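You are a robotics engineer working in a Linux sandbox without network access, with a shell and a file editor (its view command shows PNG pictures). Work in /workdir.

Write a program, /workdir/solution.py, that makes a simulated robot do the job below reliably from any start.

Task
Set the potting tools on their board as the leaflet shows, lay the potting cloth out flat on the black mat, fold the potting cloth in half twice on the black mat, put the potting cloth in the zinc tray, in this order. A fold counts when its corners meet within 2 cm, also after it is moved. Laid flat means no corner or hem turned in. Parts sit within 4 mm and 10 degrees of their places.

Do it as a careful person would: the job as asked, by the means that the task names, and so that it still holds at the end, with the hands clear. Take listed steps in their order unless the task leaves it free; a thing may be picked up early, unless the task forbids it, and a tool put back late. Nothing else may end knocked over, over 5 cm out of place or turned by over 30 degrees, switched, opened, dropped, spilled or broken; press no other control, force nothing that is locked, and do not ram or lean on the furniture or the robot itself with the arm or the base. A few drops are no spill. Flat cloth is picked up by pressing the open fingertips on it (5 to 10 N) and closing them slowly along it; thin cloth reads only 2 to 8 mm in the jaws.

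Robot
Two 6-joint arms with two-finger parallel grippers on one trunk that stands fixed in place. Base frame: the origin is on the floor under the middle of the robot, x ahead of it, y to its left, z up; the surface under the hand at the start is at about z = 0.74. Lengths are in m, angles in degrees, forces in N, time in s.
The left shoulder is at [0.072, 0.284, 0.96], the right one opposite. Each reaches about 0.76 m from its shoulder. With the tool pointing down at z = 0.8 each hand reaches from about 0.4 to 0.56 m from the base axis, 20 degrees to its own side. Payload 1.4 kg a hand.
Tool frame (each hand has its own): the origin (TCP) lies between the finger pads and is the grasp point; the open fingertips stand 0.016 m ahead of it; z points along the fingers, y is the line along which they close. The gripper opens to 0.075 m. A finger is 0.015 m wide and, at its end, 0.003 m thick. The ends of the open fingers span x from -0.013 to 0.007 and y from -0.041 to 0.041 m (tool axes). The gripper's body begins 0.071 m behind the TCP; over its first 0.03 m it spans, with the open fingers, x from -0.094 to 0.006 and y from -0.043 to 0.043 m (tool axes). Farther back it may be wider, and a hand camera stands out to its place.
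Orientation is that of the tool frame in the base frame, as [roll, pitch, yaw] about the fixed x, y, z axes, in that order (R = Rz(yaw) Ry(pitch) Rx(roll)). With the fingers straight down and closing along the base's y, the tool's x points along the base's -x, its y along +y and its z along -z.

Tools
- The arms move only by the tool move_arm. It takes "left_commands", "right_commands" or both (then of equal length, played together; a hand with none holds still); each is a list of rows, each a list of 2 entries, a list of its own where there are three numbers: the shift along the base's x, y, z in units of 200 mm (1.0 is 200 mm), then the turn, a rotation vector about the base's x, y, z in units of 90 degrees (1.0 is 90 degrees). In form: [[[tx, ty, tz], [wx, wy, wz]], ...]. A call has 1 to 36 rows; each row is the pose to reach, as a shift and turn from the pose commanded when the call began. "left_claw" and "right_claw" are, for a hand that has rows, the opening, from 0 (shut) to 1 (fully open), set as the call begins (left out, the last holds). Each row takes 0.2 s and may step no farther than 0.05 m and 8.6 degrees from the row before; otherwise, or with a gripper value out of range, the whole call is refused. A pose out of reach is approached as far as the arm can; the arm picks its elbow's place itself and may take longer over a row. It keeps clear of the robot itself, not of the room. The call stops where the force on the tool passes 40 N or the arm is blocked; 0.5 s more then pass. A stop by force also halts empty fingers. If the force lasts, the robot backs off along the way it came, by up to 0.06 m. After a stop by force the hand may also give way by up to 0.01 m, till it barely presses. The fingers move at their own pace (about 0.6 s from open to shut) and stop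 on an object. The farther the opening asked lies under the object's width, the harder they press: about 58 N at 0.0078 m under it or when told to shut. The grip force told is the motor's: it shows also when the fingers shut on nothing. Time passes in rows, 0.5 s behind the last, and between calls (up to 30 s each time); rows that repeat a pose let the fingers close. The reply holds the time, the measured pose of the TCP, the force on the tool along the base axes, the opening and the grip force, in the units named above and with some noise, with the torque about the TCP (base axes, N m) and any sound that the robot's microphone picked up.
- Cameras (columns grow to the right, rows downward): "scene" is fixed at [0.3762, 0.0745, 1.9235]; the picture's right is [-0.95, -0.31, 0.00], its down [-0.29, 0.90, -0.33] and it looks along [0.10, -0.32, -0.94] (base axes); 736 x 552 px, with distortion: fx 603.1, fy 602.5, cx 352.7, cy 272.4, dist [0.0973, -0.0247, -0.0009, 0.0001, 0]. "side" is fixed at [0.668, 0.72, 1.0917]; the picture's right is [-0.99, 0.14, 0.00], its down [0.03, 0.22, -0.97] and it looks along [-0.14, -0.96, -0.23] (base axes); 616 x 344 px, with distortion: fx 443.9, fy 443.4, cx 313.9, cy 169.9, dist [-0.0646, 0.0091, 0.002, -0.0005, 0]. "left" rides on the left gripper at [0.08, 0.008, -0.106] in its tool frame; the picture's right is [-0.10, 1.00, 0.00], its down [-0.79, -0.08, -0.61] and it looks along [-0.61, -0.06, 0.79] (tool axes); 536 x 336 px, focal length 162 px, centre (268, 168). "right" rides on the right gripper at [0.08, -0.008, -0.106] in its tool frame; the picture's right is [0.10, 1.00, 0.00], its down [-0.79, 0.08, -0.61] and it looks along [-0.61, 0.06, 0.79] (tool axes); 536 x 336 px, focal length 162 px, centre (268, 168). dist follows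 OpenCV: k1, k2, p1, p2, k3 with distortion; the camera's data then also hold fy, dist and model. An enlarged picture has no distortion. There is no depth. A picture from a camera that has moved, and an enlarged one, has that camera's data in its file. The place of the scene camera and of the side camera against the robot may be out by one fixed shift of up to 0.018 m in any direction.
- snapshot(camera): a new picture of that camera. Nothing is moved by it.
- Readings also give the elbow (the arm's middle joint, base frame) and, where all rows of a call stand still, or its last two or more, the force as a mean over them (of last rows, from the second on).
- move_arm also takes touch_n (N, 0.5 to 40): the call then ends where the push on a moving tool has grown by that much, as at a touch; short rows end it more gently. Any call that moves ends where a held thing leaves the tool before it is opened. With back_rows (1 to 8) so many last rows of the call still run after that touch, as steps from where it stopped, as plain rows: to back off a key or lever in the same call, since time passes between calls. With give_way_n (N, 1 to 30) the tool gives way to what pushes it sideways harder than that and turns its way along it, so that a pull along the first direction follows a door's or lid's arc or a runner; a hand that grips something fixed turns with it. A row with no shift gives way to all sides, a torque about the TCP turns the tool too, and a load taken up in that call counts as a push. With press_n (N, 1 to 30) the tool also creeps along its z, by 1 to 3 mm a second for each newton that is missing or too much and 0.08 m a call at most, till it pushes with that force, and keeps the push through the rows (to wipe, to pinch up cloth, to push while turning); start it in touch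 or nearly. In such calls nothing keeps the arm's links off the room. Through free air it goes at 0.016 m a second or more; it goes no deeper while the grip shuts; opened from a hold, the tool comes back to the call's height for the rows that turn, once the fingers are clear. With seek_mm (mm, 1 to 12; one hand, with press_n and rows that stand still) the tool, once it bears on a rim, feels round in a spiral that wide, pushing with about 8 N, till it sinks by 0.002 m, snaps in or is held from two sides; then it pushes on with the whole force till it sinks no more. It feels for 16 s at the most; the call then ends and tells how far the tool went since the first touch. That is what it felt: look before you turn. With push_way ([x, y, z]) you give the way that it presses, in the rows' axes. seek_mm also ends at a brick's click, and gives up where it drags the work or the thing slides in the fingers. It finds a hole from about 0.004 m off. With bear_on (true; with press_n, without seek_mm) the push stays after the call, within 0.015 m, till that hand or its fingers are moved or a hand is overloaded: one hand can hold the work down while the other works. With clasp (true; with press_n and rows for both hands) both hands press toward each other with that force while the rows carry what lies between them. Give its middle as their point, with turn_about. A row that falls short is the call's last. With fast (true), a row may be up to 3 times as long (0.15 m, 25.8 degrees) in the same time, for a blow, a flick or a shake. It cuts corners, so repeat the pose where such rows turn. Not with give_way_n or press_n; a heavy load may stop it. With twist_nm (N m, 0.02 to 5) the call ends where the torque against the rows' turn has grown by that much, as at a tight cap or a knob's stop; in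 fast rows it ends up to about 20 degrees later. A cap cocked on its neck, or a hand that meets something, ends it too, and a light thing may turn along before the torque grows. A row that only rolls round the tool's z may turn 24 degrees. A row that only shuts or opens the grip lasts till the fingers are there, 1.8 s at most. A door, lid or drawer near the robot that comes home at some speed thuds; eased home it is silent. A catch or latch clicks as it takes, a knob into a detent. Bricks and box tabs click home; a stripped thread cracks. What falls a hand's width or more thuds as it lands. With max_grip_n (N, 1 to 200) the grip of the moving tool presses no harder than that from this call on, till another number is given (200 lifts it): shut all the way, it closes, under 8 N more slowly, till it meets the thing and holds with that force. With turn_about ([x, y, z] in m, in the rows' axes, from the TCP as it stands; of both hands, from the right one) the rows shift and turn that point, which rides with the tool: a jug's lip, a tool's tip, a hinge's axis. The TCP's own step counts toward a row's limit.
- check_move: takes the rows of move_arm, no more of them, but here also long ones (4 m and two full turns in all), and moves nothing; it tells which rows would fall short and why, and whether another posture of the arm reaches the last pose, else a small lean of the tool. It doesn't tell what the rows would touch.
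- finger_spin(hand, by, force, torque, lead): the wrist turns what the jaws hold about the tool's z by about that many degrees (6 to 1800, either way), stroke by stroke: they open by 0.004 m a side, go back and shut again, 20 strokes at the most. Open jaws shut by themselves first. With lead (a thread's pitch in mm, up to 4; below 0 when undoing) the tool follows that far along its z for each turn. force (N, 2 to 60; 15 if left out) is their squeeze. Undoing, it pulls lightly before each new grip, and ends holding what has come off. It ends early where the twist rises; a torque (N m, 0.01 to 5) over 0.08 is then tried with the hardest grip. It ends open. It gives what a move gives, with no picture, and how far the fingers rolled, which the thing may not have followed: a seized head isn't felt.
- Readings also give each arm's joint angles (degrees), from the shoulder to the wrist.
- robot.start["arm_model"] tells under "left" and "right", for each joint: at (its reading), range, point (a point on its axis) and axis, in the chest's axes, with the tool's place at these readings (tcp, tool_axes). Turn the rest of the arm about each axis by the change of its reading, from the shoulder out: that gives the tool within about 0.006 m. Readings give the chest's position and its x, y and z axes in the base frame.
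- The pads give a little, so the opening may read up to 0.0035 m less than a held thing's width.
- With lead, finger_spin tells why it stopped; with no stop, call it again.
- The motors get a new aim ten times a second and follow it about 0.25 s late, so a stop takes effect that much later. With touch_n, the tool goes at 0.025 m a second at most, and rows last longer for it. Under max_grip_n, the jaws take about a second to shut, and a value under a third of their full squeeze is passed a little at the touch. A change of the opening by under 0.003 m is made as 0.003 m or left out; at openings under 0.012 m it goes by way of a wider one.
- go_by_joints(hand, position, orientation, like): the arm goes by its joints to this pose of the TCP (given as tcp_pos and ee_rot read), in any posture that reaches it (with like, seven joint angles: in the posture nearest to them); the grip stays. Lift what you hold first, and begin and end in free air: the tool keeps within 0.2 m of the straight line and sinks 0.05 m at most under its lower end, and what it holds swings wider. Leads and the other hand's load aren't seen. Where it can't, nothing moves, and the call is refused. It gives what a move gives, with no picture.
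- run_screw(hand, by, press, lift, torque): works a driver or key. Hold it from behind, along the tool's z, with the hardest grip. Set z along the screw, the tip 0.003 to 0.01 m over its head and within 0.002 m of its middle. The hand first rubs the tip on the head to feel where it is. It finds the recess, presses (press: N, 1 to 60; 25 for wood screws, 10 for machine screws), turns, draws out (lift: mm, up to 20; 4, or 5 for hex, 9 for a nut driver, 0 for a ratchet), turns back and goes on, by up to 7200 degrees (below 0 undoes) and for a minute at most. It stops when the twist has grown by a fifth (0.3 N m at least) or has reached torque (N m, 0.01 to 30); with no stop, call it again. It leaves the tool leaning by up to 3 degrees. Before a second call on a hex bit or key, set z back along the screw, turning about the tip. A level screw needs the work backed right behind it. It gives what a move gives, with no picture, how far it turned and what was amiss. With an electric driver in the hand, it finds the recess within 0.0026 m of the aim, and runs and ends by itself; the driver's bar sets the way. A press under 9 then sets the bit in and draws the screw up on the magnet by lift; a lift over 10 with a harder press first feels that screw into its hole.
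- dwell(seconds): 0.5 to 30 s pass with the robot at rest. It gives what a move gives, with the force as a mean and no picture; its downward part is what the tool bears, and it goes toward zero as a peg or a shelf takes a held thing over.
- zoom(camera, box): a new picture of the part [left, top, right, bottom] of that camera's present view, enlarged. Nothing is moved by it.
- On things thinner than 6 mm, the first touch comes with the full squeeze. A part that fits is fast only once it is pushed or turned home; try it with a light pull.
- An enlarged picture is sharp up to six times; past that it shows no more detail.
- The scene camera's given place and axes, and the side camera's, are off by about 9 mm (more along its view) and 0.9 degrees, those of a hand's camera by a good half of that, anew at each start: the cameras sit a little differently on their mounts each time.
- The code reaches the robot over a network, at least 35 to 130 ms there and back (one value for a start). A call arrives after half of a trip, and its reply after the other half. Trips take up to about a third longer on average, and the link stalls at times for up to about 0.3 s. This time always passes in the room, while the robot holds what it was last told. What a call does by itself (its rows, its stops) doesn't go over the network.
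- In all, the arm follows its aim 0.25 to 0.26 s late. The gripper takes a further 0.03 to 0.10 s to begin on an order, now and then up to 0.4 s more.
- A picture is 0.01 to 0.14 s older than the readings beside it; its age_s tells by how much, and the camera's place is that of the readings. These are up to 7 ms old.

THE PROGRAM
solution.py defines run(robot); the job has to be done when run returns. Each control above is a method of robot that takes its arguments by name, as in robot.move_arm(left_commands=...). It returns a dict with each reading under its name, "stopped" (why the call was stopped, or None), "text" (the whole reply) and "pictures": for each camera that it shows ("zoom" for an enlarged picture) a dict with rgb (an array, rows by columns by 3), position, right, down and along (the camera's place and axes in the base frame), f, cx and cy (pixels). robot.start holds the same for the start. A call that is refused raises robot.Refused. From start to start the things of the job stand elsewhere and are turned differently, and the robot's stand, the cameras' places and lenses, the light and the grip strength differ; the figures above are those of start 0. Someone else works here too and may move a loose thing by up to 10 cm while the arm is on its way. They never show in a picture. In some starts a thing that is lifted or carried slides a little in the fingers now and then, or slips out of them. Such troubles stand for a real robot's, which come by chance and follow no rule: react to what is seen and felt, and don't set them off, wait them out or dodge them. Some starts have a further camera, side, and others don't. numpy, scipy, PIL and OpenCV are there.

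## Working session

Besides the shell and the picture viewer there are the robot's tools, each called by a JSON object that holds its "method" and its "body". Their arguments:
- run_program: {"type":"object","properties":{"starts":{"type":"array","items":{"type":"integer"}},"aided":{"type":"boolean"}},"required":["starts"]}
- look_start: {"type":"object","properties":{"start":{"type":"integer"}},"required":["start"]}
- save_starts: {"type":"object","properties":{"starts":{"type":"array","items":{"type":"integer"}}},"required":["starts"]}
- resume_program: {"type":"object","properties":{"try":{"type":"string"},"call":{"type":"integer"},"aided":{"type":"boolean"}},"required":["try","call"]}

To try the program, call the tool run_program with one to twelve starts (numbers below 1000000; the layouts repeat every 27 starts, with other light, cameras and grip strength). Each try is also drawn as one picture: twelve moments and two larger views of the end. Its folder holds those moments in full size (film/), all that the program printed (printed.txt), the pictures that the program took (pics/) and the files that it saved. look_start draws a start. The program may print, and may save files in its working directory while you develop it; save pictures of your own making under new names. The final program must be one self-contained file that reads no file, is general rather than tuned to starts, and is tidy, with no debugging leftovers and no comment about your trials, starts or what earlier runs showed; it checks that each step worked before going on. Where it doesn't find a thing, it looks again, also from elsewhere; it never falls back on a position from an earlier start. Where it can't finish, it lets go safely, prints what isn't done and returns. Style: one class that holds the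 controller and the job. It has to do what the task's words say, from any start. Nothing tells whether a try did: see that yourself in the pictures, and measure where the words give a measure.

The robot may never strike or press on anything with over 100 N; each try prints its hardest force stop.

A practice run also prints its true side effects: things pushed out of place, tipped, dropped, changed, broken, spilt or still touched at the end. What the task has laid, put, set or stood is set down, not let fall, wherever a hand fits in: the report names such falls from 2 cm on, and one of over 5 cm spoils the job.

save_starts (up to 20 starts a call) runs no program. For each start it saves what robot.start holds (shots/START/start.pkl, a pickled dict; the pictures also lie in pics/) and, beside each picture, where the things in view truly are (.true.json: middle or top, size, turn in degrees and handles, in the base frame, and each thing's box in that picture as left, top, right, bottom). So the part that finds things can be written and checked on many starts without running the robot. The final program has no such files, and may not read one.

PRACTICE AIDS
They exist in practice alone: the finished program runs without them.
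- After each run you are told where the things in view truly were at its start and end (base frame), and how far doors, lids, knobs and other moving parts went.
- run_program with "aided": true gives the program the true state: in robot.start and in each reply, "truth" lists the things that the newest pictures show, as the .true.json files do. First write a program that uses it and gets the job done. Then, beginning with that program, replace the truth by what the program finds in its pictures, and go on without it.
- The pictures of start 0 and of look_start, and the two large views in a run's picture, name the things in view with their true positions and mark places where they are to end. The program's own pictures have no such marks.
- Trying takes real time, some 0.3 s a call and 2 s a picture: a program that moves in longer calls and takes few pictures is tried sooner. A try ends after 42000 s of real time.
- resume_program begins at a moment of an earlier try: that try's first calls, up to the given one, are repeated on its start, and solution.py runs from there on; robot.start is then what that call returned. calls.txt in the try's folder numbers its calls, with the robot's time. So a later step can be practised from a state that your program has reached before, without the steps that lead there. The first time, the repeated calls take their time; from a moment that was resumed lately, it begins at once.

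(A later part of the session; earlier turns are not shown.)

```bash
cd /workdir && cut -c1-200 runs/042_start1/dev.txt | sed -n 1,60p | grep -vE "shift|share" | head -40; cat exp/q3.py | head -50; cut -c1-170 runs/043_start1/dev.txt | grep -vE "shift|share" | head -40; ls runs/042_start1 runs/043_start1 runs/045_start25 | grep -E "^f_|runs" | tr '\n' ' '
```

```text
restored /workdir/runs/040_start1/ck_754.pkl 0.0006572595368400385
   tray score 1.94 [0. 0.]
   stroke left [-47. -77.   0.] 19 [[0, -1, 6], [0, 0, 5], [-44, -70, 6]]
   tray score 1.94 [0. 0.]
   pinch left lean 24 0.0059 [[1, -2, 6], [1, -1, 5], [-1, 0, 5]]
   pinch right lean 24 0.0035 [[1, 1, 6], [1, 0, 5], [2, -1, 5]]
   pinched z 18 [[-168, 85, 2], [163, 91, 4], [164, 90, 2], [-168, 83, 1]] MAX 2
cam [-0.193  1.273  1.286]
   lift z 63 [[-145, 87, 2], [147, 90, 4], [148, 88, 3], [-145, 85, 1]] MAX 2
   lift z 102 [[-111, 90, 2], [116, 93, 3], [117, 91, 2], [-111, 88, 1]] MAX 2
   lift z 133 [[-70, 95, 3], [72, 97, 2], [73, 96, 1], [-70, 93, 1]] MAX 3
   lift z 163 [[-31, 94, 2], [30, 95, 2], [32, 94, 1], [-30, 91, 1]] MAX 64
   lift z 192 [[-9, 97, 22], [12, 103, 32], [5, 96, 21], [0, 93, 21]] MAX 25
   lift z 220 [[-10, 90, 47], [12, 97, 56], [5, 90, 46], [1, 86, 45]] MAX 26
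swing 0.8989568581708225
ROUTE C 1
   up z 220 [[-2, 82, 46], [35, 95, 61], [20, 89, 46], [11, 87, 45]] MAX 43
no plan inf
   0 z 220 [[-7, 82, 46], [36, 93, 61], [18, 90, 46], [4, 88, 45]] MAX 48
   1 z 181 [[11, 90, 7], [47, 99, 32], [32, 94, 11], [26, 88, 8]] MAX 45
   2 z 163 [[-28, 97, 2], [28, 87, 1], [-4, 95, 1], [-18, 90, 1]] MAX 59
   3 z 151 [[-57, 94, 1], [-14, 99, 1], [-40, 94, 1], [-52, 89, 1]] MAX 43
   4 z 128 [[-89, 96, 2], [-48, 103, 1], [-72, 98, 1], [-84, 93, 1]] MAX 42
   5 z 92 [[-126, 93, 2], [-85, 103, 1], [-109, 96, 1], [-120, 91, 1]] MAX 42
   6 z 33 [[-157, 93, 2], [-122, 103, 1], [-143, 96, 1], [-155, 92, 1]] MAX 37
   7 z 16 [[-160, 98, 2], [-131, 105, 1], [-151, 98, 1], [-159, 96, 1]] MAX 30
ROUTE C -1
   up z 224 [[11, 83, 49], [31, 96, 67], [31, 90, 49], [20, 83, 46]] MAX 30
   0 z 198 [[-4, 92, 27], [18, 93, 40], [17, 92, 26], [3, 89, 26]] MAX 26
   1 z 187 [[-6, 77, 10], [8, 78, 20], [3, 77, 7], [0, 74, 7]] MAX 18
   2 z 166 [[11, 94, 1], [30, 94, 5], [35, 92, 1], [31, 86, 1]] MAX 24
   3 z 148 [[49, 91, 1], [67, 91, 3], [72, 89, 2], [67, 83, 1]] MAX 23
   4 z 128 [[71, 88, 1], [88, 89, 6], [93, 85, 5], [89, 81, 3]] MAX 22
   5 z 94 [[103, 88, 1], [120, 88, 7], [125, 85, 6], [120, 80, 4]] MAX 22
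   6 z 34 [[148, 81, 1], [161, 81, 7], [169, 76, 7], [165, 72, 4]] MAX 22
   7 z 17 [[146, 89, 1], [157, 90, 7], [165, 87, 7], [160, 81, 4]] MAX 20
ROUTE C 1
no plan inf
   laid z 17 [[146, 89, 1], [157, 90, 7], [165, 87, 7], [160, 81, 4]] MAX 20
ROUTE C -1
L=HALF_SIDE
C=[(-.24,.2),(-.22,.18),(-.14,.15),(-.105,.129),(-.065,.094),(-.02,.035),(0,.008)]
V=[('drag',[(C,.03),([(.04,.008)],.03),([(.08,.008)],.03)]),
 ('jerk',[(C,.03),([(.08,.008)],.1)]),
 ('fast',[(C[:1],.03),([(-.1,.16),(0,.08),(.06,.012)],.14)]),
 ('fast2',[(C[:1],.03),([(-.12,.12),(-.02,.03),(0.0,.008)],.14)]),
 ('nodrag',[([(-.17,.2),(-.17,.165),(-.14,.15),(-.1,.11),(-.025,.03),(0,.008)],.03)]),
 ('closedlow',[([(s,z+dz/2,0,dz) for (s,z),dz in zip(C,(.1,.1,.1,.09,.08,.05,0))],.03)]),
 ('openlow',[([(s,z+dz/2,0,-dz) for (s,z),dz in zip(C,(.1,.1,.1,.09,.08,.05,0))],.03)]),
 ('wiggle',[([(s,z,w) for (s,z),w in zip(C,(0,0,.03,-.03,.03,-.03,0))],.03)]),
 ('pump',[(C[:5],.03),([(-.06,.13),(-.05,.09),(-.04,.13),(-.03,.09),(-.02,.13),(-.01,.09)],.04),([(.04,.035),(.06,.008)],.03)]),
 ('toclosed',[([(s,z,-(s+.1)*.6) for (s,z) in C],.03)]),
 ('toopen',[([(s,z,(s+.1)*.6) for (s,z) in C],.03)]),
 ('taut',[([(s,z,0,0,.015) for (s,z) in C],.03)]),
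 ('slack',[([(s,z,0,0,e) for (s,z),e in zip(C,(-.02,-.02,-.02,-.02,-.02,-.01,0))],.03)]),
 ]
def run(robot):
    j=restore(robot)
    guarded(body,j);times(j)
def body(j):
    v,st=j.arrange_strip(j.closed);p=j.second_folds(v,st)[0];g=p.grip;poses=g.poses
    def rel(tag):
        j.robot.snapshot(camera='left');C=true_corners(j)+np.r_[offset(j),0];m=(j.tip('left')+j.tip('right'))/2
        log('  ',tag,'s %d z %d'%((m[:2]-end)@p.way*1e3,(m[2]-MAT_Z)*1e3),[[int((c-m)[:2]@p.way*1e3),int((c-m)[:2]@g.u*1e3),int((c[2]-.742)*1e3)] for c in C[[0,3,2,1]]],'MAX %d'%max(misfit(j).values()))
    end=p.middle+p.way*(HALF_SIDE/2-RIDGE)
    for h,T in poses.items(): j.travel(h,shifted(T,.06*UP),FOLD_GAP,still=2)
    shifts={h:j.cloth_shift(h,v,apply(T,FINGERTIP)[:2]) for h,T in poses.items()}
    j.pinch({h:shifted(T,lift_to(shifts[h],0.)) for h,T in poses.items()},FOLD_GAP,.012,.003);rel('pinched')
    def go(route,step=.03):
        route=[(*r,0,0,0)[:5] for r in route]
        R={h:[np.r_[end+s*p.way+(w+SIDE[h]*(math.sqrt(g.reach**2-dz**2/4)+e))*g.u,MAT_Z+z+SIDE[h]*dz/2] for s,z,w,dz,e in route] for h in HANDS}
        plans,c=j.plan_routes({h:j.where(h) for h in HANDS},R,{h:[turn(math.asin(r[3]/2/g.reach)*np.cross(lift_to(g.u,0.),UP))@poses[h][:3,:3] for r in route] for h in HANDS},creased=True)
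        if c>=50: return log('no plan',c)
        if step>.05:
            plans={h:[min(plans[h],key=lambda T:norm(apply(T,FINGERTIP)-x)) for x in R[h]] for h in HANDS};t=j.reading['clock']
            j.play({h:list(j.angles_for(h,np.array(plans[h]))[0]) for h in HANDS},fast=True);log('   took %.1f'%(j.reading['clock']-t))
        else: j.follow(plans,step,free=False)
    go([((g.middle-end)@p.way,.22,(g.middle-end)@g.u)])
    for name,parts in V:
        go([(-.1,.21)])
        for route,step in parts: go(route,step);rel(name)
    j.release_crease(HANDS);v=folded_view(j,'fold2')
restored /workdir/runs/040_start1/ck_754.pkl 0.0006572595368400385
   tray score 1.94 [0. 0.]
   stroke left [-47. -77.   0.] 19 [[0, 0, 5], [0, 0, 5], [-44, -69, 6]]
   tray score 1.94 [0. 0.]
   pinch left lean 24 0.0055 [[2, -2, 7], [2, -2, 5], [0, -1, 5]]
   pinch right lean 24 0.0036 [[2, 2, 7], [1, 1, 5], [1, 0, 5]]
   pinched s -59 z 17 [[-167, 89, 2], [-167, 87, 1], [166, 87, 2], [167, 88, 4]] MAX 3
   drag s 0 z 13 [[-165, 97, 3], [-162, 96, 2], [-160, 99, 1], [-142, 106, 1]] MAX 25
   drag s 38 z 14 [[-163, 99, 3], [-161, 98, 2], [-158, 101, 1], [-140, 108, 1]] MAX 25
   drag s 80 z 13 [[-166, 94, 3], [-163, 93, 2], [-161, 95, 1], [-144, 103, 1]] MAX 24
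   jerk s -1 z 12 [[-166, 95, 3], [-165, 93, 1], [-163, 97, 1], [-143, 103, 1]] MAX 25
   took 1.3
   jerk s 83 z 12 [[-165, 90, 3], [-164, 89, 1], [-161, 92, 1], [-141, 99, 1]] MAX 26
   fast s -240 z 200 [[3, 93, 27], [13, 91, 25], [15, 96, 25], [23, 94, 33]] MAX 21
   took 2.3
   fast s 64 z 12 [[-161, 97, 2], [-159, 96, 1], [-155, 102, 1], [-136, 106, 1]] MAX 27
   fast2 s -239 z 200 [[7, 94, 27], [16, 91, 25], [19, 95, 25], [27, 93, 32]] MAX 21
   took 1.9
   fast2 s 2 z 10 [[-166, 88, 3], [-167, 87, 1], [-158, 93, 1], [-144, 95, 1]] MAX 24
   nodrag s 0 z 12 [[-155, 104, 1], [-133, 108, 2], [-130, 111, 1], [-117, 108, 1]] MAX 38
   closedlow s 0 z 12 [[-92, 124, 1], [-70, 104, 9], [0, 117, 3], [7, 87, 1]] MAX 80
   openlow s 0 z 13 [[-145, 10, 1], [-120, -3, 1], [-127, -14, 1], [-101, -4, 1]] MAX 46
   wiggle s -1 z 13 [[-166, 87, 4], [-161, 87, 1], [-154, 87, 1], [-138, 89, 1]] MAX 28
   pump s -65 z 94 [[-125, 91, 3], [-122, 90, 1], [-117, 94, 1], [-95, 96, 1]] MAX 30
   pump s -10 z 88 [[-85, 101, 4], [-83, 100, 1], [-79, 103, 1], [-58, 104, 1]] MAX 28
   pump s 61 z 12 [[-162, 98, 4], [-160, 98, 1], [-155, 102, 1], [-134, 104, 1]] MAX 29
   toclosed s 1 z 12 [[-161, 104, 3], [-156, 105, 1], [-147, 114, 1], [-130, 114, 1]] MAX 32
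   toopen s -1 z 12 [[-166, 82, 5], [-163, 76, 1], [-159, 78, 1], [-141, 77, 1]] MAX 25
   taut s 1 z 16 [[-169, 87, 4], [-169, 86, 1], [-164, 89, 1], [-141, 91, 1]] MAX 29
   slack s -1 z 11 [[-166, 95, 3], [-164, 94, 1], [-153, 103, 1], [-137, 102, 1]] MAX 30
   tray score 1.94 [0. 0.]
real {'snapshot': 19, 'zoom': 3, 'go_by_joints': 14, 'move_arm': 455, 'move_armP': 41} cpu 16
runs/042_start1: f_000.png f_001.png f_002.png f_003.png f_004.png f_005.png f_006.png f_007.png f_008.png f_009.png f_010.png f_011.png runs/043_start1: runs/045_start25: f_000.png f_001.png 
```

```bash
cd /workdir && cat fm.py; python - <<'E'
from PIL import Image
import glob
fs=sorted(glob.glob('runs/042_start1/f_*.png'))
ims=[Image.open(f) for f in fs];print([i.size for i in ims])
w,h=400,int(400*ims[0].size[1]/ims[0].size[0])
M=Image.new('RGB',(4*w,3*h))
for k,i in enumerate(ims): M.paste(i.resize((w,h)),(k%4*w,k//4*h))
M.save('tmp/m.png')
E
```

```text
import sys,glob,os
from tools_m import montage
d=sorted(glob.glob('/workdir/runs/*'));k=os.path.basename(d[-1])[:3] if len(sys.argv)<4 else sys.argv[3]
ds=[x for x in d if os.path.basename(x).startswith(k)]
cols=int(sys.argv[1]) if len(sys.argv)>1 else 3; sc=float(sys.argv[2]) if len(sys.argv)>2 else .7
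F=[];L=[]
for x in ds:
    print('==',x[14:]);print(open(x+'/dev.txt').read()[-(9000//len(ds)):])
    f=sorted(glob.glob(x+'/f_*.png'));F+=f;L+=['\n\n'+x[18:]]*len(f)
print(len(F),'frames')
if F: montage(F,'/workdir/tmp/m.png',cols,sc,L)
[(616, 346), (616, 346), (616, 346), (616, 346), (616, 346), (616, 346), (616, 346), (616, 346), (616, 346), (616, 346), (616, 346), (616, 346)]
```

View /workdir/tmp/m.png

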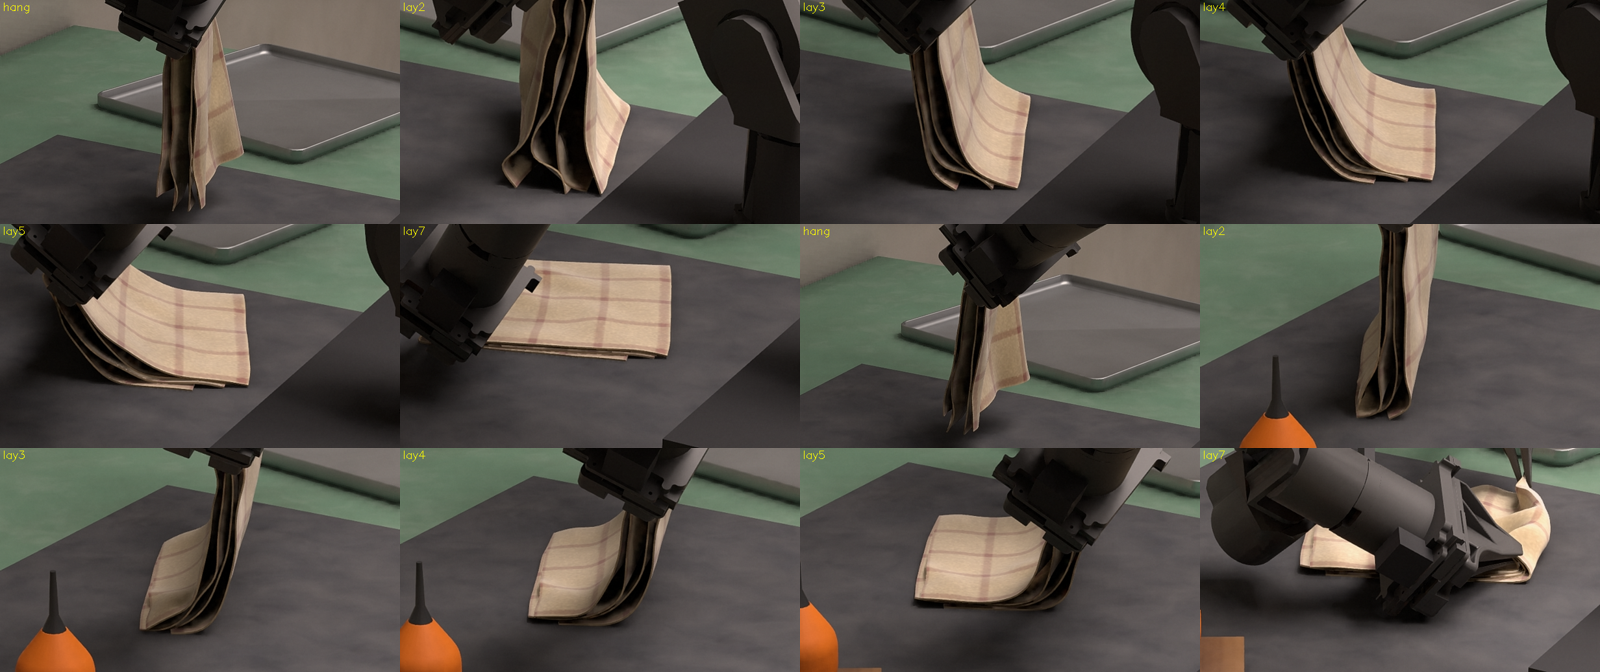

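```bash
cd /workdir
cat src/h_plan.py; cat exp/q6.py; grep -n "def sidepic" -A12 exp/clib.py
```

```text
    # ------------------------------------------------------------ keeping clear

    def solids(self, skip=()):
        found = {"platform": [solid(pose(p=PLATFORM[0]), PLATFORM[1])]}
        found["table"] = [solid(pose(p=[0, 0, TABLE_Z - 0.1]), (3, 3, 0.1))]
        found.update(self.furniture(), **self.item_solids(), heap=self.heap)
        return [s for name, parts in found.items() if name not in skip for s in parts]

    def furniture(self):
        F = self.table_frame()
        rim = [solid(self.tray @ pose(p=[*(TRAY_HALF * side), 0]), (*np.where(side, 0.002, TRAY_HALF), TRAY_RIM))
               for side in ((1, 0), (-1, 0), (0, 1), (0, -1))]
        return {"board": [solid(shifted(self.board, -UP * 0.02), (*BOARD_HALF, 0.02))], "tray": rim,
                "leaflet": [solid(F @ pose(turn([0, 0.55, 0]), [0.38, 0.335, 0.1]), (0.06, 0.25, 0.17))],
                "wall": [solid(F @ pose(p=[0.97, 0, 0]), (0.5, 3, 3))]}

    def item_solids(self):
        return {item.name: [solid(self.poses[item.name] @ s.T, s.half, s.radius) for s in item.solids] for item in KIT if item.name in self.poses}

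    def clearance(self, hand, T, q, gap, skip=(), load=None):
        """Least distance of an arm, at true tool poses T with angles q, from the things round it and the other arm."""
        balls = hand_balls(gap) if load is None else np.vstack([hand_balls(gap), load])
        centres, solids = placed(T, balls[:, :3]), self.solids(skip)
        links, link_radii = arm_balls(hand, q)
        least = np.minimum(least_distance(solids, centres, balls[:, 3]), least_distance(solids, links, link_radii))
        if OTHER[hand] not in skip:
            other = OTHER[hand]
            theirs = hand_balls(self.gap(other))[::3]
            others, other_radii = arm_balls(other, self.motor_angles(other))
            others = np.vstack([others, apply(self.where(other), theirs[:, :3]), SHOULDER[other], SHOULDER[other] - 0.06 * UP])
            other_radii = np.r_[other_radii, theirs[:, 3] + 0.01, 0.06, 0.06]
            mine, radii = np.concatenate([centres[:, ::3], links], 1), np.r_[balls[::3, 3] + 0.01, link_radii]
            for centre, radius in zip(others, other_radii):
                least = np.minimum(least, (np.linalg.norm(mine - centre, axis=2) - radii).min(1) - radius)
        foot = solid(pose(p=SHOULDER[hand] - 0.05 * UP), (0, 0, 0.1), 0.055)
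        return np.minimum(least, least_distance([foot], centres, balls[:, 3]))

    def pose_quality(self, hand, T, gap, skip=(), load=None):
        """Joint slack and clearance for true tool poses; poses out of reach get no clearance."""
        q, slack = self.angles_for(hand, T)
        room, ok = np.full(len(T), -1.0), slack > 0.02
        if ok.any():
            room[ok] = self.clearance(hand, T[ok], q[ok], gap, skip, load)
        return slack, room

    def way_to(self, hand, goal, gap=0.0, load=None, skip=()):
        """Joint path to these motor angles, by way of a raised posture where the direct way is not clear."""
        start, width = self.motor_angles(hand), max(gap, self.gap(hand))

        def room(route):
            q = np.concatenate([np.linspace(a, b, int(np.abs(b - a).max() / 0.04) + 2) for a, b in zip(route, route[1:])])
            T = np.array([true_pose(hand, self.errors[hand], x, 0.0) for x in q])
            clear = self.clearance(hand, T, q, width, skip, load)
            from_start, to_goal = (np.linalg.norm(T[:, :3, 3] - T[i, :3, 3], axis=1) for i in (0, -1))
            wanted = np.minimum(0.03, np.minimum(clear[0] - 0.004 + 0.1 * from_start, clear[-1] - 0.004 + 0.1 * to_goal))
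            return (clear - wanted).min()

        def raised(q, by):
            return np.clip(q - by * np.array([0, 1.0, 0.2, -0.8, 0, 0]), JOINT_LOW + 0.05, JOINT_HIGH - 0.05)

        def folded(q):
            return np.r_[q[0], PARKED[1:4] - [0.25, 0, 0.25], PARKED[4], q[5]]

        routes = [[start, goal]] + [[start, raised((start + goal) / 2, by), goal] for by in (0.2, 0.45)]
        routes += [[start, raised(start, by), raised(goal, by), goal] for by in (0.2, 0.45)]
        routes += [[start, raised(start, 0.25), folded(start), folded(goal), raised(goal, 0.25), goal]]
        route = next((r for r in routes if room(r) >= 0), None) or max(routes, key=room)
        return [q for a, b in zip(route, route[1:]) for q in self.swing(hand, b, a)]

    def travel(self, hand, T, gap=None, load=None, skip=(), **options):
        """Takes an arm clear of everything to a tool pose, setting its opening on the way."""
        path = self.way_to(hand, self.angles_for(hand, T)[0], gap or 0.0, load, skip)
        return self.play({hand: path}, None if gap is None else {hand: gap}, free=True, **options)

    def park(self, hands=HANDS):
        """Folds arms out to their sides, clear of the table and of the scene camera's view."""
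        hands = [h for h in hands if np.abs(self.motor_angles(h) - PARKED).max() > 0.1]
        if hands:
            self.play({h: self.way_to(h, PARKED) if self.mat is not None else self.swing(h, PARKED) for h in hands}, free=True)

    def arms_apart(self, poses, gap=0.01):
        """Least distance between the two arms at these tool poses (n x 4 x 4 for each)."""
        balls, sets = hand_balls(gap)[::2], []
        for h in HANDS:
            links, radii = arm_balls(h, self.angles_for(h, poses[h])[0])
            sets.append(np.concatenate([placed(poses[h], balls[:, :3]), links], 1))
        radii, (a, b) = np.r_[balls[:, 3] + 0.004, radii], sets
        squares = (a ** 2).sum(2)[:, :, None] + (b ** 2).sum(2)[:, None] - 2 * a @ b.transpose(0, 2, 1)
        return (np.sqrt(np.maximum(squares, 0)) - radii[:, None] - radii).min((1, 2))

    def tip(self, hand):
        return apply(self.where(hand), FINGERTIP)

    def plan_carry(self, hand, points, start, wishes, hinge=None, others=None):
        """Tool poses, near the wished axes, that lead the fingertips from a start pose through points; and their cost.

        A hinge is the tool axis that lies along a held crease; others are the other hand's poses at the same times."""
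        last, body = self.angles_for(hand, start)[0][None], hand_balls(0.01)
        body, turns = body[body[:, 2] < -0.005], NEAR_TURNS if hinge is None else hinge_turns(hinge)
        totals, layers = np.zeros(1), []
        for i, (p, wish) in enumerate(zip(points, wishes)):
            if hinge is None:
                T = tip_poses(np.concatenate([wish @ turns, turn([0, 0, heading(p - SHOULDER[hand])]) @ STANCES]), p)
                cost = 0.7 * (2 - T[:, :3, 1] @ wish[:, 1] - T[:, :3, 2] @ wish[:, 2])
            else:
                T = tip_poses(wish @ turns, p)
                cost = 6 * (1 - T[:, :3, :3] @ hinge @ (wish @ hinge)) + (6 if i == len(points) - 1 else 2.5 if i > len(points) - 7 else 0.5) * (1 - T[:, :3, 2] @ wish[:, 2])
            q, slack = self.angles_for(hand, T)
            cost += 3 * np.maximum(0.2 - slack, 0)
            best = np.argsort(cost + 100 * (slack < 0.04))[:min(250, (slack >= 0.04).sum())]
            if not len(best):
                return None, math.inf
            T, q = T[best], q[best]
            room = self.clearance(hand, T, q, 0.01, skip=("table", OTHER[hand]))
            room = np.minimum(room, (placed(T, body[:, :3])[..., 2] - body[:, 3]).min(1) - MAT_Z + 0.018)
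            cost = cost[best] + 60 * np.maximum(0.028 - room, 0) + 50 * (room < 0.008)
            if others is not None:
                cost += crowding(self.arms_apart({hand: T, OTHER[hand]: others[i][None]})) / 2
            steps = totals + 3 * (((q[:, None] - last) * [1, 1, 1, 1, 1, 0.6]) ** 2).sum(2)
            layers.append((T, steps.argmin(1)))
            totals, last = steps.min(1) + cost, q
        k, poses = totals.argmin(), []
        for T, back in layers[::-1]:
            poses.insert(0, T[k])
            k = back[k]
        return poses, float(totals.min())

    def follow(self, plans, step=0.03, **options):
        """Leads one or both hands through their poses in step with each other."""
        last, paths = {h: self.where(h) for h in plans}, {h: [] for h in plans}
        for goals in zip(*plans.values()):
            goals = dict(zip(plans, goals))
            count = max(len(self.line(h, goals[h], step, last[h])) for h in plans)
            for h in plans:
                between = [blend(last[h], goals[h], (i + 1) / count) for i in range(count)]
                tips = np.linspace(apply(last[h], FINGERTIP), apply(goals[h], FINGERTIP), count + 1)[1:]
                paths[h] += list(self.angles_for(h, tip_poses(np.array(between)[:, :3, :3], tips))[0])
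            last = goals
        return self.play(paths, **{"free": True, **options})

    def plan_routes(self, starts, routes, axes=None, creased=False):
        """Plans the fingertips' polylines from start poses; axes are the wished tool axes at their corners."""
        plans, costs, tasks = {}, {}, {}
        points, at = waypoints([[apply(starts[h], FINGERTIP), *routes[h]] for h in routes], 0.06)
        for h, p in zip(routes, points):
            marks = [pose(R) for R in [starts[h][:3, :3], *(axes[h] if axes else [starts[h][:3, :3]] * len(routes[h]))]]
            wishes = [blend(marks[math.ceil(s) - 1], marks[math.ceil(s)], s - math.ceil(s) + 1)[:3, :3] for s in at]
            tasks[h] = (h, p, starts[h], wishes, unit(np.cross(starts[h][:3, 1], UP)) @ starts[h][:3, :3] if creased else None)
            plans[h], costs[h] = self.plan_carry(*tasks[h])
            if costs[h] >= 50:
                return plans, costs[h]
        if len(plans) == 2 and crowding(self.arms_apart({h: np.array(plans[h]) for h in HANDS})).any():
            for h in (*HANDS, HANDS[0]):
                plans[h], costs[h] = self.plan_carry(*tasks[h], plans[OTHER[h]])
        return plans, sum(costs.values())

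    def carry(self, routes, axes=None, step=0.03, **options):
        """Leads the fingertips of one or both hands along polylines; returns False if there is no clear way."""
        plans, cost = self.plan_routes({h: self.where(h) for h in routes}, routes, axes)
        if cost < 50:
            self.follow(plans, step, **options)
        return cost < 50

    def passable(self, plans):
        """Whether the robot itself finds the hands' way through these poses clear of its body and of its other arm."""
        rows = {}
        for h, poses in plans.items():
            origin = tool_pose(h, self.aim[h])
            goals = [tool_pose(h, q) for q in self.angles_for(h, np.array(poses))[0]]
            rows[h + "_commands"] = [(pose_change(origin, T) / ROW_UNITS[:, None]).tolist() for T in goals[:36]]
        try:
            return shortfall(self.robot.check_move(**rows)) < 0.004
        except self.robot.Refused:
            return True
C=[(-.22,.18),(-.14,.15),(-.105,.129),(-.065,.094),(-.02,.035),(0,.012)]
def run(robot):
    j=restore(robot)
    guarded(body,j);times(j)
def body(j):
    v,st=j.arrange_strip(j.stage[1]);j.stage=('strip',st.facing);m=(st.corners[0]+st.corners[1])/2;u=unit(st.corners[1]-st.corners[0])
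    sidepic(j,'before',np.r_[m,MAT_Z],.1)
    for a in (-.141,-.047,.047,.141):
        p=m+a*u-.016*st.facing;h,T,c=nearest_hand(j,p,heading(u),.045);log('iron',h,c)
        if c<50:
            j.park([OTHER[h]]);j.travel(h,shifted(T,.04*UP),.045,still=0);j.touch_down({h:T},.045,9);j.follow({h:[shifted(j.where(h),.04*UP)]},.02,still=0)
    j.park();sidepic(j,'after',np.r_[m,MAT_Z],.1)
    s=Lay(j,lambda way:5*way[0])
    j.pinch(s.at,FOLD_GAP,.012,.004);s.rel('lift')
    if min(map(j.gap,HANDS))<.003: return
    s.go([((s.g.middle-s.end)@s.p.way,.22,0,(s.g.middle-s.end)@s.g.u)])
    for t,dz in ((45,0),(0,0),(70,0)):
        n='t%d/%d'%(t,dz*1e3)
        if not s.go([(-.1,.21,t),(-.24,.2,t)]): continue
        if s.rel(n+' hang')[:,0].max()>100: return
        s.pic(n)
        s.go([(a,z+dz,t) for a,z in C[:4]]);s.rel(n+' mid');s.pic(n)
        s.go([(a,z,min(t,45)) for a,z in C[4:]]);s.rel(n+' END')
    j.release_crease(HANDS);v=folded_view(j,'fold2')
49:def sidepic(j,label,p,half=.2):
50-    if 'side' in j.gains:
51-        c=camera_of(j.robot.snapshot(camera='side')['pictures']['side']);frame(cv2.resize(j.picture('side',box_round(c,box_corners(p,half),0)).rgb,None,fx=.8,fy=.8),label)
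52-def crease_fold(j,pts,along,L,ends,way,gap=.035,drag=.04,swing=0):
53-    axes={}
54-    for h,p in pts.items():
55-        T,c=j.pinch_pose(h,p,along,gap,.05);log(h,'cost',c);j.travel(h,shifted(T,.06*UP),gap,still=0)
56-        ok=j.pinch(h,T,gap);axes[h]=T[:3,:3]
57-        if not ok: return
58-    j.carry({h:[np.r_[p,MAT_Z+L+.035]] for h,p in pts.items()},free=False)
59-    mid=np.r_[np.mean(list(pts.values()),0),MAT_Z+L/2];sidepic(j,'hang',mid);dev_hang(j)
60-    R=turn([0,0,swing])
61-    log('lay',j.carry({h:j.lay_route(ends[h],way,L,drag) for h in pts},{h:[R@axes[h]]*5 for h in pts},free=False));sidepic(j,'laid',mid);dev_hang(j)
```

```bash
cd /workdir && cat > exp/q7.py <<'E'
H=[(-.27,.18),(-.19,.15),(-.155,.129),(-.115,.094)]
def run(robot):
    j=restore(robot)
    guarded(body,j);times(j)
def body(j):
    s=Lay(j,lambda way:5*way[0])
    for _ in range(2):
        j.pinch(s.at,FOLD_GAP,.012,.004);s.rel('lift')
        if min(map(j.gap,HANDS))>=.003: break
        j.let_go(HANDS,FOLD_GAP);s=Lay(j,lambda way:5*way[0])
    w=(s.g.middle-s.end)@s.g.u
    s.go([(-.19,.07,0,w),(-.22,.135,10,0)]);s.rel('roll0')
    s.go([(-.13,.135,30)]);s.rel('roll1');s.pic('roll1')
    s.go([(-.07,.125,40)]);s.rel('roll2');s.pic('roll2')
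    s.go([(-.02,.08,45),(.02,.035,45),(.04,.012,45)]);s.rel('roll END')
    for n,z,t,e in (('A',.045,55,0),('B',.026,55,0),('C',.075,70,0),('D',.045,15,0),('E',.155,55,0),('F',.045,55,-.012),('G',.045,55,.01)):
        if not s.go([(-.1,.21,t),(-.29,.2,t,0,e)]): continue
        if s.rel(n+' hang')[:,0].max()>100: return
        if n=='E':
            s.go([(-.28,.162,t),(-.12,.158,t)]);s.rel(n+' 1');s.pic(n)
            s.go([(-.075,.135,t),(-.03,.094,t),(.02,.035,45)]);s.rel(n+' 2')
        else:
            s.go([(a,b,t,0,e) for a,b in H]+[(-.05-.55*z,z,t,0,e)]);s.rel(n+' 1')
            s.go([(-.025,z,t,0,e)]);s.rel(n+' 2')
            s.go([(.04-.5*z,z,t,0,e)]);s.rel(n+' 3');s.pic(n)
        s.go([(.04,.012,min(t,50),0,e)]);s.rel(n+' END')
        if n in 'AD': s.pic(n+' END');s.hp(s.open,n)
    j.release_crease(HANDS);v=folded_view(j,'fold2');sidepic(j,'fold2',np.r_[v.middle,MAT_Z],.13)
E
sed -i "s/s.order=sorted(trail,key=lambda i:-C\[i,2\])+sorted(lead,key=lambda i:C\[i,2\])/s.order=sorted(trail,key=lambda i:-C[i,2]);s.order+=sorted(lead,key=lambda i:(i-s.order[0])%2)/" exp/qlib.py && ./mk.sh clib ilib plib qlib q7 && python -c "import ast;ast.parse(open('solution.py').read())"
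```

```text
(no output)
```

{"method": "resume_program", "body": {"try": "045_start21", "call": 719, "aided": true}}

```text
start 21: the program ran to its end; ended at 1301 s after 142 calls; force stops 0; side effects: none; picture: runs/051_start21/film.png
truly, at the start (base frame, m): tool board middle [0.483, 0.59, 0.751], turned -177.0 degrees; red mini spade middle [0.523, -0.248, 0.753], turned 90.0 degrees; yellow mini rake middle [0.361, -0.25, 0.754], turned 90.0 degrees; blue mini brush middle [0.577, -0.25, 0.753], turned 90.0 degrees; purple mini dibber middle [0.415, -0.25, 0.753], turned 90.0 degrees; white mini fork middle [0.469, -0.248, 0.753], turned 90.0 degrees; squeeze bottle middle [0.505, -0.118, 0.807], turned 0.0 degrees; air blower middle [0.579, -0.117, 0.8], turned 0.0 degrees; sealed powder tub middle [0.431, -0.118, 0.767], turned 0.0 degrees; twine spool middle [0.357, -0.119, 0.769], turned 0.0 degrees; potting cloth middle [0.398, 0.185, 0.767], its own corners [[0.29, 0.256, 0.743], [0.379, 0.18, 0.743], [0.498, 0.078, 0.743], [0.345, 0.243, 0.762]], 19% lying open; black mat top [0.436, 0.2, 0.742], turned -90.0 degrees; kit tray top [0.468, -0.203, 0.744], turned 0.0 degrees; zinc tray middle [0.468, -0.203, 0.748], turned 0.0 degrees
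truly, at the end (base frame, m): tool board middle [0.483, 0.589, 0.751], turned -177.0 degrees; red mini spade middle [0.478, 0.738, 0.763], turned -177.0 degrees; yellow mini rake middle [0.482, 0.7, 0.765], turned -176.0 degrees; blue mini brush middle [0.486, 0.659, 0.764], turned -176.0 degrees; purple mini dibber middle [0.488, 0.622, 0.764], turned -177.0 degrees; white mini fork middle [0.489, 0.579, 0.764], turned -177.0 degrees; squeeze bottle middle [0.533, 0.458, 0.813], turned -176.0 degrees; air blower middle [0.448, 0.451, 0.806], turned -176.0 degrees; sealed powder tub middle [0.529, 0.526, 0.773], turned -175.0 degrees; twine spool middle [0.446, 0.521, 0.774], turned -177.0 degrees; potting cloth middle [0.374, 0.187, 0.746], its own corners [[0.476, 0.251, 0.743], [0.482, 0.248, 0.743], [0.493, 0.23, 0.747], [0.483, 0.236, 0.758]], 27% lying open; black mat top [0.436, 0.2, 0.742], turned -90.0 degrees; kit tray top [0.468, -0.203, 0.744], turned 0.0 degrees
```

```bash
cd /workdir && cut -c1-200 runs/051_start21/dev.txt | grep -vE "shift|again|share" ; cat > fmon.py <<'E'
import sys,glob
from PIL import Image
fs=sorted(glob.glob('runs/%s/f_*.png'%sys.argv[1]));c=int(sys.argv[2]);w=int(sys.argv[3])
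if len(sys.argv)>4: fs=[fs[int(k)] for k in sys.argv[4].split(',')]
ims=[Image.open(f) for f in fs];h=int(w*ims[0].size[1]/ims[0].size[0])
M=Image.new('RGB',(c*w,-(-len(ims)//c)*h))
for k,i in enumerate(ims): i.thumbnail((w,h));M.paste(i,(k%c*w,k//c*h))
M.save('tmp/m.png');print(len(ims))
E
python fmon.py 051_start21 4 420
```

```text
restored /workdir/runs/045_start21/ck_719.pkl 0.000531662479035585
   stroke left [ 64. 113.   0.] 27 [[2, -1, 5], [1, -1, 3], [68, 103, 3]]
   fold: grip 72 mid [0.415 0.174] way 162 [ 0.8 -3.9  3.9] tilt [30, 30]
order [3, 2, 1, 0]
open hand left
   pinch left lean 28 0.0044 [[2, 0, 6], [1, 0, 3], [-3, 0, 4]]
   pinch right lean 24 0.0039 [[2, 1, 4], [1, -1, 2], [1, 0, 3]]
   lift s -132 z 13 [-1, 0] [[-166 96 11] [-165 97 3] [167 89 9] [163 88 9]] MAX 8 [4.4, 3.9]
   roll0 s -218 z 132 [24, 24] [[-71 97 16] [-69 101 3] [72 103 8] [69 102 8]] MAX 14 [4.3, 3.7]
   roll1 s -129 z 134 [14, 15] [[-87 89 17] [-83 94 1] [-18 104 5] [-16 101 5]] MAX 73 [4.3, 3.7]
   roll2 s -67 z 124 [17, 24] [[-101 90 14] [-99 94 1] [-52 100 1] [-48 96 1]] MAX 55 [4.3, 3.7]
   roll END s 39 z 14 [25, 22] [[-170 88 13] [-167 91 1] [-124 100 1] [-119 97 1]] MAX 53 [4.4, 3.7]
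   A hang s -287 z 198 [61, 54] [[-30 94 47] [-15 92 32] [12 97 36] [14 95 33]] MAX 47 [4.2, 3.7]
   A 1 s -72 z 43 [39, 54] [[-158 89 15] [-164 88 4] [-149 99 1] [-139 99 1]] MAX 28 [4.1, 3.6]
   A 2 s -24 z 44 [39, 45] [[-156 90 15] [-163 90 4] [-148 100 1] [-138 101 1]] MAX 27 [4.1, 3.4]
   A 3 s 19 z 43 [39, 37] [[-157 89 15] [-163 89 4] [-148 100 1] [-138 101 1]] MAX 28 [4.1, 3.3]
   A END s 39 z 15 [37, 18] [[-169 86 14] [-175 86 4] [-162 96 1] [-152 97 1]] MAX 26 [4.2, 3.3]
   B hang s -289 z 198 [61, 54] [[-20 89 46] [-6 87 31] [31 94 38] [35 96 37]] MAX 57 [4.0, 3.4]
   B 1 s -63 z 27 [39, 47] [[-158 89 16] [-167 89 4] [-153 102 1] [-144 103 1]] MAX 27 [4.0, 3.3]
   B 2 s -24 z 27 [40, 40] [[-160 87 15] [-170 86 5] [-156 100 1] [-148 100 1]] MAX 27 [4.0, 3.3]
   B 3 s 27 z 26 [39, 25] [[-159 89 15] [-169 88 5] [-154 102 1] [-145 103 1]] MAX 28 [4.0, 3.2]
   B END s 37 z 16 [38, 21] [[-167 82 15] [-176 80 5] [-162 95 1] [-154 95 1]] MAX 27 [4.0, 3.3]
   C hang s -289 z 198 [70, 69] [[-33 86 49] [-21 83 32] [17 93 37] [21 95 35]] MAX 58 [3.9, 3.2]
   C 1 s -88 z 73 [69, 69] [[-141 85 15] [-154 79 5] [-141 90 1] [-131 92 1]] MAX 26 [3.9, 3.2]
   C 2 s -22 z 75 [69, 52] [[-135 88 16] [-147 82 5] [-134 94 1] [-123 95 1]] MAX 27 [3.9, 3.2]
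   C 3 s 4 z 76 [69, 48] [[-128 89 16] [-140 85 5] [-127 95 1] [-115 97 1]] MAX 28 [3.9, 3.2]
   C END s 35 z 19 [45, 19] [[-157 87 15] [-169 82 5] [-155 93 1] [-144 94 1]] MAX 28 [3.9, 3.2]
   D hang s -290 z 200 [44, 35] [[-38 93 47] [-24 96 34] [9 100 40] [10 101 38]] MAX 50 [3.9, 3.2]
   D 1 s -75 z 45 [15, 0] [[-147 90 14] [-154 90 4] [-140 94 1] [-125 95 1]] MAX 30 [3.9, 3.1]
   D 2 s -24 z 47 [7, 0] [[-148 88 14] [-156 88 4] [-141 92 1] [-127 93 1]] MAX 30 [3.9, 3.1]
   D 3 s 18 z 45 [7, 0] [[-147 96 14] [-153 96 4] [-138 100 1] [-124 101 1]] MAX 29 [3.9, 3.1]
   D END s 39 z 16 [7, 0] [[-161 96 13] [-167 97 3] [-148 101 1] [-137 102 1]] MAX 30 [3.9, 3.3]
   E hang s -287 z 196 [61, 54] [[-40 88 44] [-26 87 29] [12 92 33] [15 93 30]] MAX 58 [3.7, 3.2]
   E 1 s -117 z 156 [47, 54] [[-57 80 15] [-54 83 2] [-45 94 1] [-33 94 1]] MAX 31 [3.7, 3.2]
   E 2 s 21 z 36 [37, 30] [[-156 84 16] [-162 84 8] [-155 95 1] [-144 95 1]] MAX 22 [3.7, 3.1]
   E END s 37 z 17 [38, 21] [[-169 78 16] [-177 79 8] [-169 90 1] [-158 91 1]] MAX 23 [3.9, 3.3]
   F hang s -289 z 198 [62, 54] [[-34 91 50] [-21 92 33] [18 96 39] [21 98 38]] MAX 58 [3.7, 3.2]
   F 1 s -74 z 44 [29, 54] [[-154 83 15] [-163 85 5] [-148 94 1] [-135 95 1]] MAX 29 [3.6, 3.2]
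   F 2 s -25 z 46 [33, 43] [[-155 84 15] [-164 85 6] [-150 95 1] [-138 96 1]] MAX 29 [3.6, 3.1]
   F 3 s 17 z 44 [34, 39] [[-153 90 14] [-162 92 5] [-147 101 1] [-135 101 1]] MAX 29 [3.6, 3.1]
   F END s 35 z 16 [37, 21] [[-159 92 15] [-170 94 4] [-158 102 1] [-147 103 1]] MAX 24 [3.7, 3.4]
   G hang s -285 z 199 [61, 55] [[-34 86 46] [-21 85 30] [5 93 35] [7 95 33]] MAX 45 [3.6, 3.2]
   G 1 s -68 z 47 [41, 54] [[-154 82 17] [-166 77 7] [-152 92 1] [-144 92 1]] MAX 28 [3.6, 3.2]
   G 2 s -21 z 50 [38, 41] [[-151 80 17] [-165 76 7] [-150 90 1] [-142 92 1]] MAX 28 [3.6, 3.2]
   G 3 s 21 z 48 [39, 36] [[-151 81 16] [-165 77 7] [-150 91 1] [-141 92 1]] MAX 28 [3.6, 3.2]
   G END s 41 z 20 [37, 19] [[-162 83 16] [-175 80 6] [-159 93 1] [-152 94 1]] MAX 27 [3.7, 3.2]
real {'snapshot': 37, 'zoom': 15, 'go_by_joints': 14, 'move_arm': 622, 'move_armP': 52} cpu 16
14
```

View /workdir/tmp/m.png

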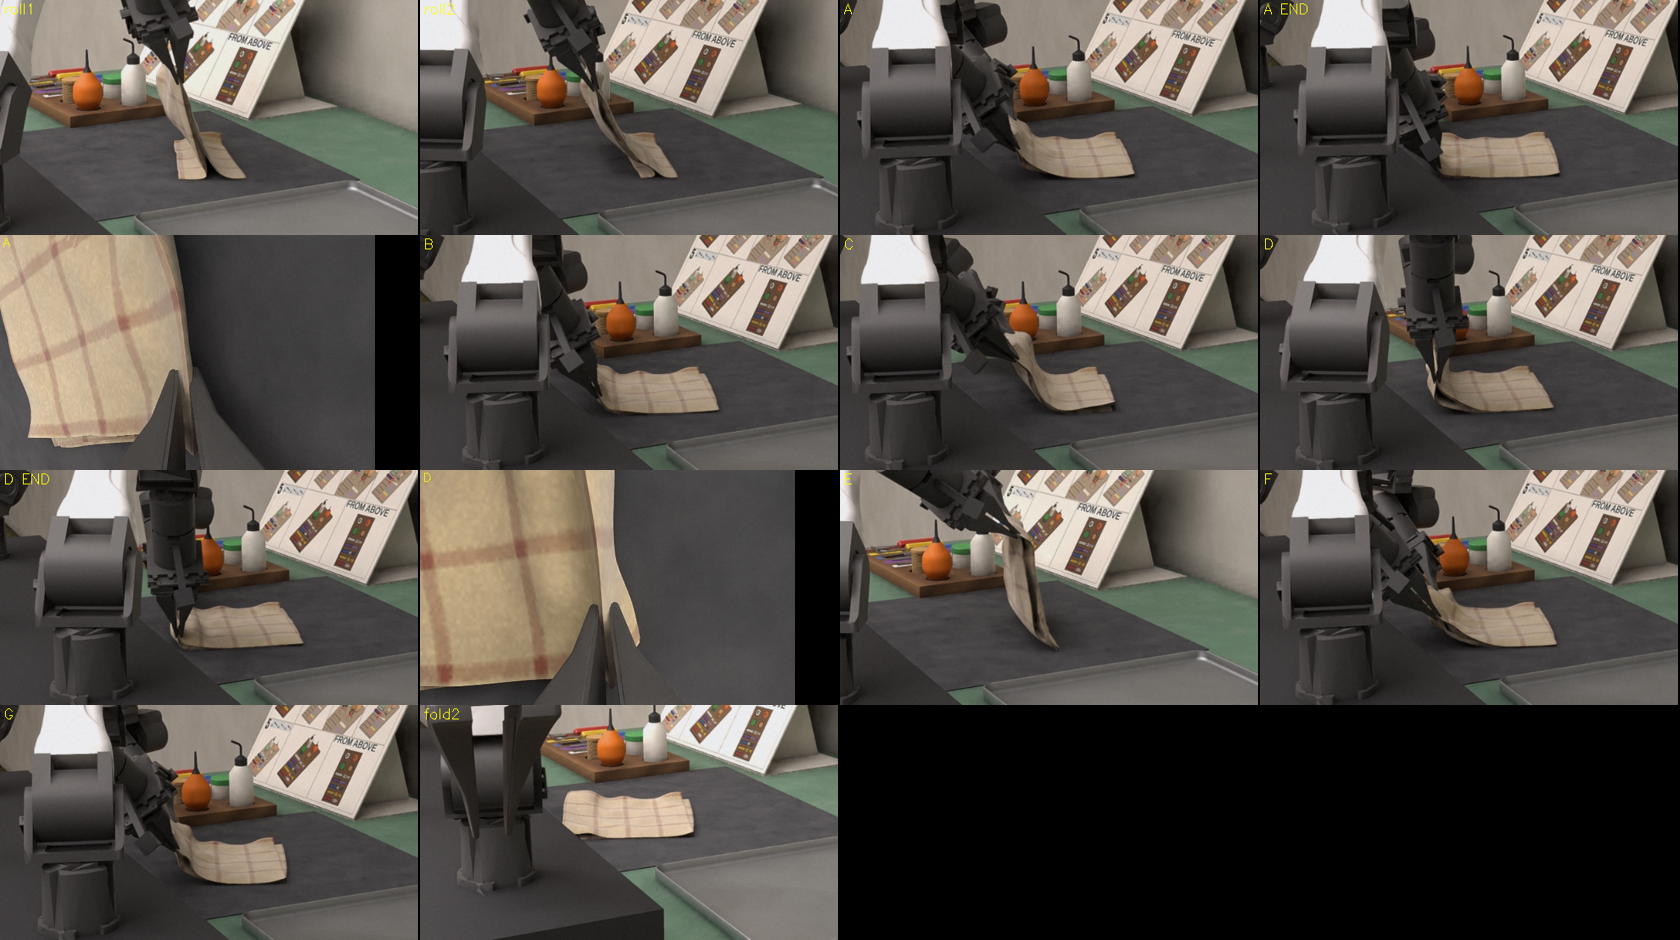

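```bash
cd /workdir
cat > exp/q8.py <<'E'
def run(robot):
    j=restore(robot)
    guarded(body,j);times(j)
def down(s,n,a,t):
    s.go([(a+.04,.135,t),(a+.08,.094,t)]);s.rel(n+' mid')
    s.go([(a+.13,.035,min(t,45)),(a+.15,.012,min(t,45))]);s.rel(n+' END')
def body(j):
    s=Lay(j,lambda way:5*way[0])
    for _ in range(2):
        j.pinch(s.at,FOLD_GAP,.012,.004);s.rel('lift')
        if min(map(j.gap,HANDS))>=.003: break
        j.let_go(HANDS,FOLD_GAP);s=Lay(j,lambda way:5*way[0])
    w=(s.g.middle-s.end)@s.g.u
    s.go([(-.22,.05,10,w),(-.28,.11,20,0),(-.28,.142,20)]);s.rel('roll0')
    flipped=0
    for k in range(1,10):
        a=-.28+.02*k
        if not flipped: z=.142+.004*k
        s.go([(a,z,20)]);r=s.rel('roll%d'%k)
        if k>2 and k%2: s.pic('roll%d'%k);s.hp(s.open,'roll%d'%k)
        flipped+=r[2:,0].max()-r[1,0]<22
        if flipped==3: break
    down(s,'roll',a,30);s.hp(s.open,'roll END')
    for n,top in (('R1',.162),('R2',.168)):
        s.go([(-.12,.2,20),(-.2,.2,0)]);s.rel(n+' hang')
        s.go([(-.195,.17,0),(-.195,.08,0)]);r=s.rel(n+' splay');s.pic(n+' splay')
        if r[2,0]<40 or r[1,0]>-40: break
        s.go([(-.27,.11,20),(-.27,.145,20)]);s.rel(n+' up')
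        s.go([(-.21,top,20),(-.18,top,20)]);s.rel(n+' top');s.pic(n+' top')
        s.go([(-.15,.152,30)]);down(s,n,-.15,30)
    for n,t,z0,z1 in (('S85',85,.175,.135),('S55',55,.175,.135),('S15',15,.175,.135)):
        dz=-.008*(t>80)
        if not s.go([(-.1,.21,t),(-.3,.195,t)]): continue
        if s.rel(n+' hang')[:,0].max()>100: return
        s.go([(-.295,z0+dz,t),(-.2,(z0+z1)/2+dz,t)]);s.rel(n+' 1')
        s.go([(-.1,z1+dz,t)]);s.rel(n+' 2');s.pic(n)
        s.go([(-.05,.094,t),(0,.035,min(t,45)),(.02,.012,min(t,45))]);s.rel(n+' END')
E
sed -i "s/def hp(s,h,tag): frame(s.j.picture(h,\[198,90,338,190\]).rgb,tag)/def hp(s,h,tag): frame(s.j.picture(h,[128,20,408,200]).rgb,tag)/" exp/qlib.py; ./mk.sh clib ilib plib qlib q8 && python -c "import ast;ast.parse(open('solution.py').read())"
```

```text
(no output)
```

{"method": "resume_program", "body": {"try": "045_start21", "call": 719, "aided": true}}

```text
start 21: the program ran to its end; ended at 1250 s after 105 calls; force stops 0; side effects: potting cloth is still touched; picture: runs/052_start21/film.png
truly, at the start (base frame, m): tool board middle [0.483, 0.59, 0.751], turned -177.0 degrees; red mini spade middle [0.523, -0.248, 0.753], turned 90.0 degrees; yellow mini rake middle [0.361, -0.25, 0.754], turned 90.0 degrees; blue mini brush middle [0.577, -0.25, 0.753], turned 90.0 degrees; purple mini dibber middle [0.415, -0.25, 0.753], turned 90.0 degrees; white mini fork middle [0.469, -0.248, 0.753], turned 90.0 degrees; squeeze bottle middle [0.505, -0.118, 0.807], turned 0.0 degrees; air blower middle [0.579, -0.117, 0.8], turned 0.0 degrees; sealed powder tub middle [0.431, -0.118, 0.767], turned 0.0 degrees; twine spool middle [0.357, -0.119, 0.769], turned 0.0 degrees; potting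 cloth middle [0.398, 0.185, 0.767], its own corners [[0.29, 0.256, 0.743], [0.379, 0.18, 0.743], [0.498, 0.078, 0.743], [0.345, 0.243, 0.762]], 19% lying open; black mat top [0.436, 0.2, 0.742], turned -90.0 degrees; kit tray top [0.468, -0.203, 0.744], turned 0.0 degrees; zinc tray middle [0.468, -0.203, 0.748], turned 0.0 degrees
truly, at the end (base frame, m): tool board middle [0.483, 0.589, 0.751], turned -177.0 degrees; red mini spade middle [0.478, 0.738, 0.763], turned -177.0 degrees; yellow mini rake middle [0.482, 0.7, 0.765], turned -176.0 degrees; blue mini brush middle [0.486, 0.659, 0.764], turned -176.0 degrees; purple mini dibber middle [0.488, 0.622, 0.764], turned -177.0 degrees; white mini fork middle [0.489, 0.579, 0.764], turned -177.0 degrees; squeeze bottle middle [0.533, 0.458, 0.813], turned -176.0 degrees; air blower middle [0.448, 0.451, 0.806], turned -176.0 degrees; sealed powder tub middle [0.529, 0.526, 0.773], turned -175.0 degrees; twine spool middle [0.446, 0.521, 0.774], turned -177.0 degrees; potting cloth middle [0.399, 0.183, 0.747], its own corners [[0.49, 0.253, 0.743], [0.498, 0.25, 0.743], [0.515, 0.235, 0.745], [0.512, 0.235, 0.754]], 25% lying open; black mat top [0.436, 0.2, 0.742], turned -90.0 degrees; kit tray top [0.468, -0.203, 0.744], turned 0.0 degrees; zinc tray middle [0.468, -0.203, 0.748], turned 0.0 degrees
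```

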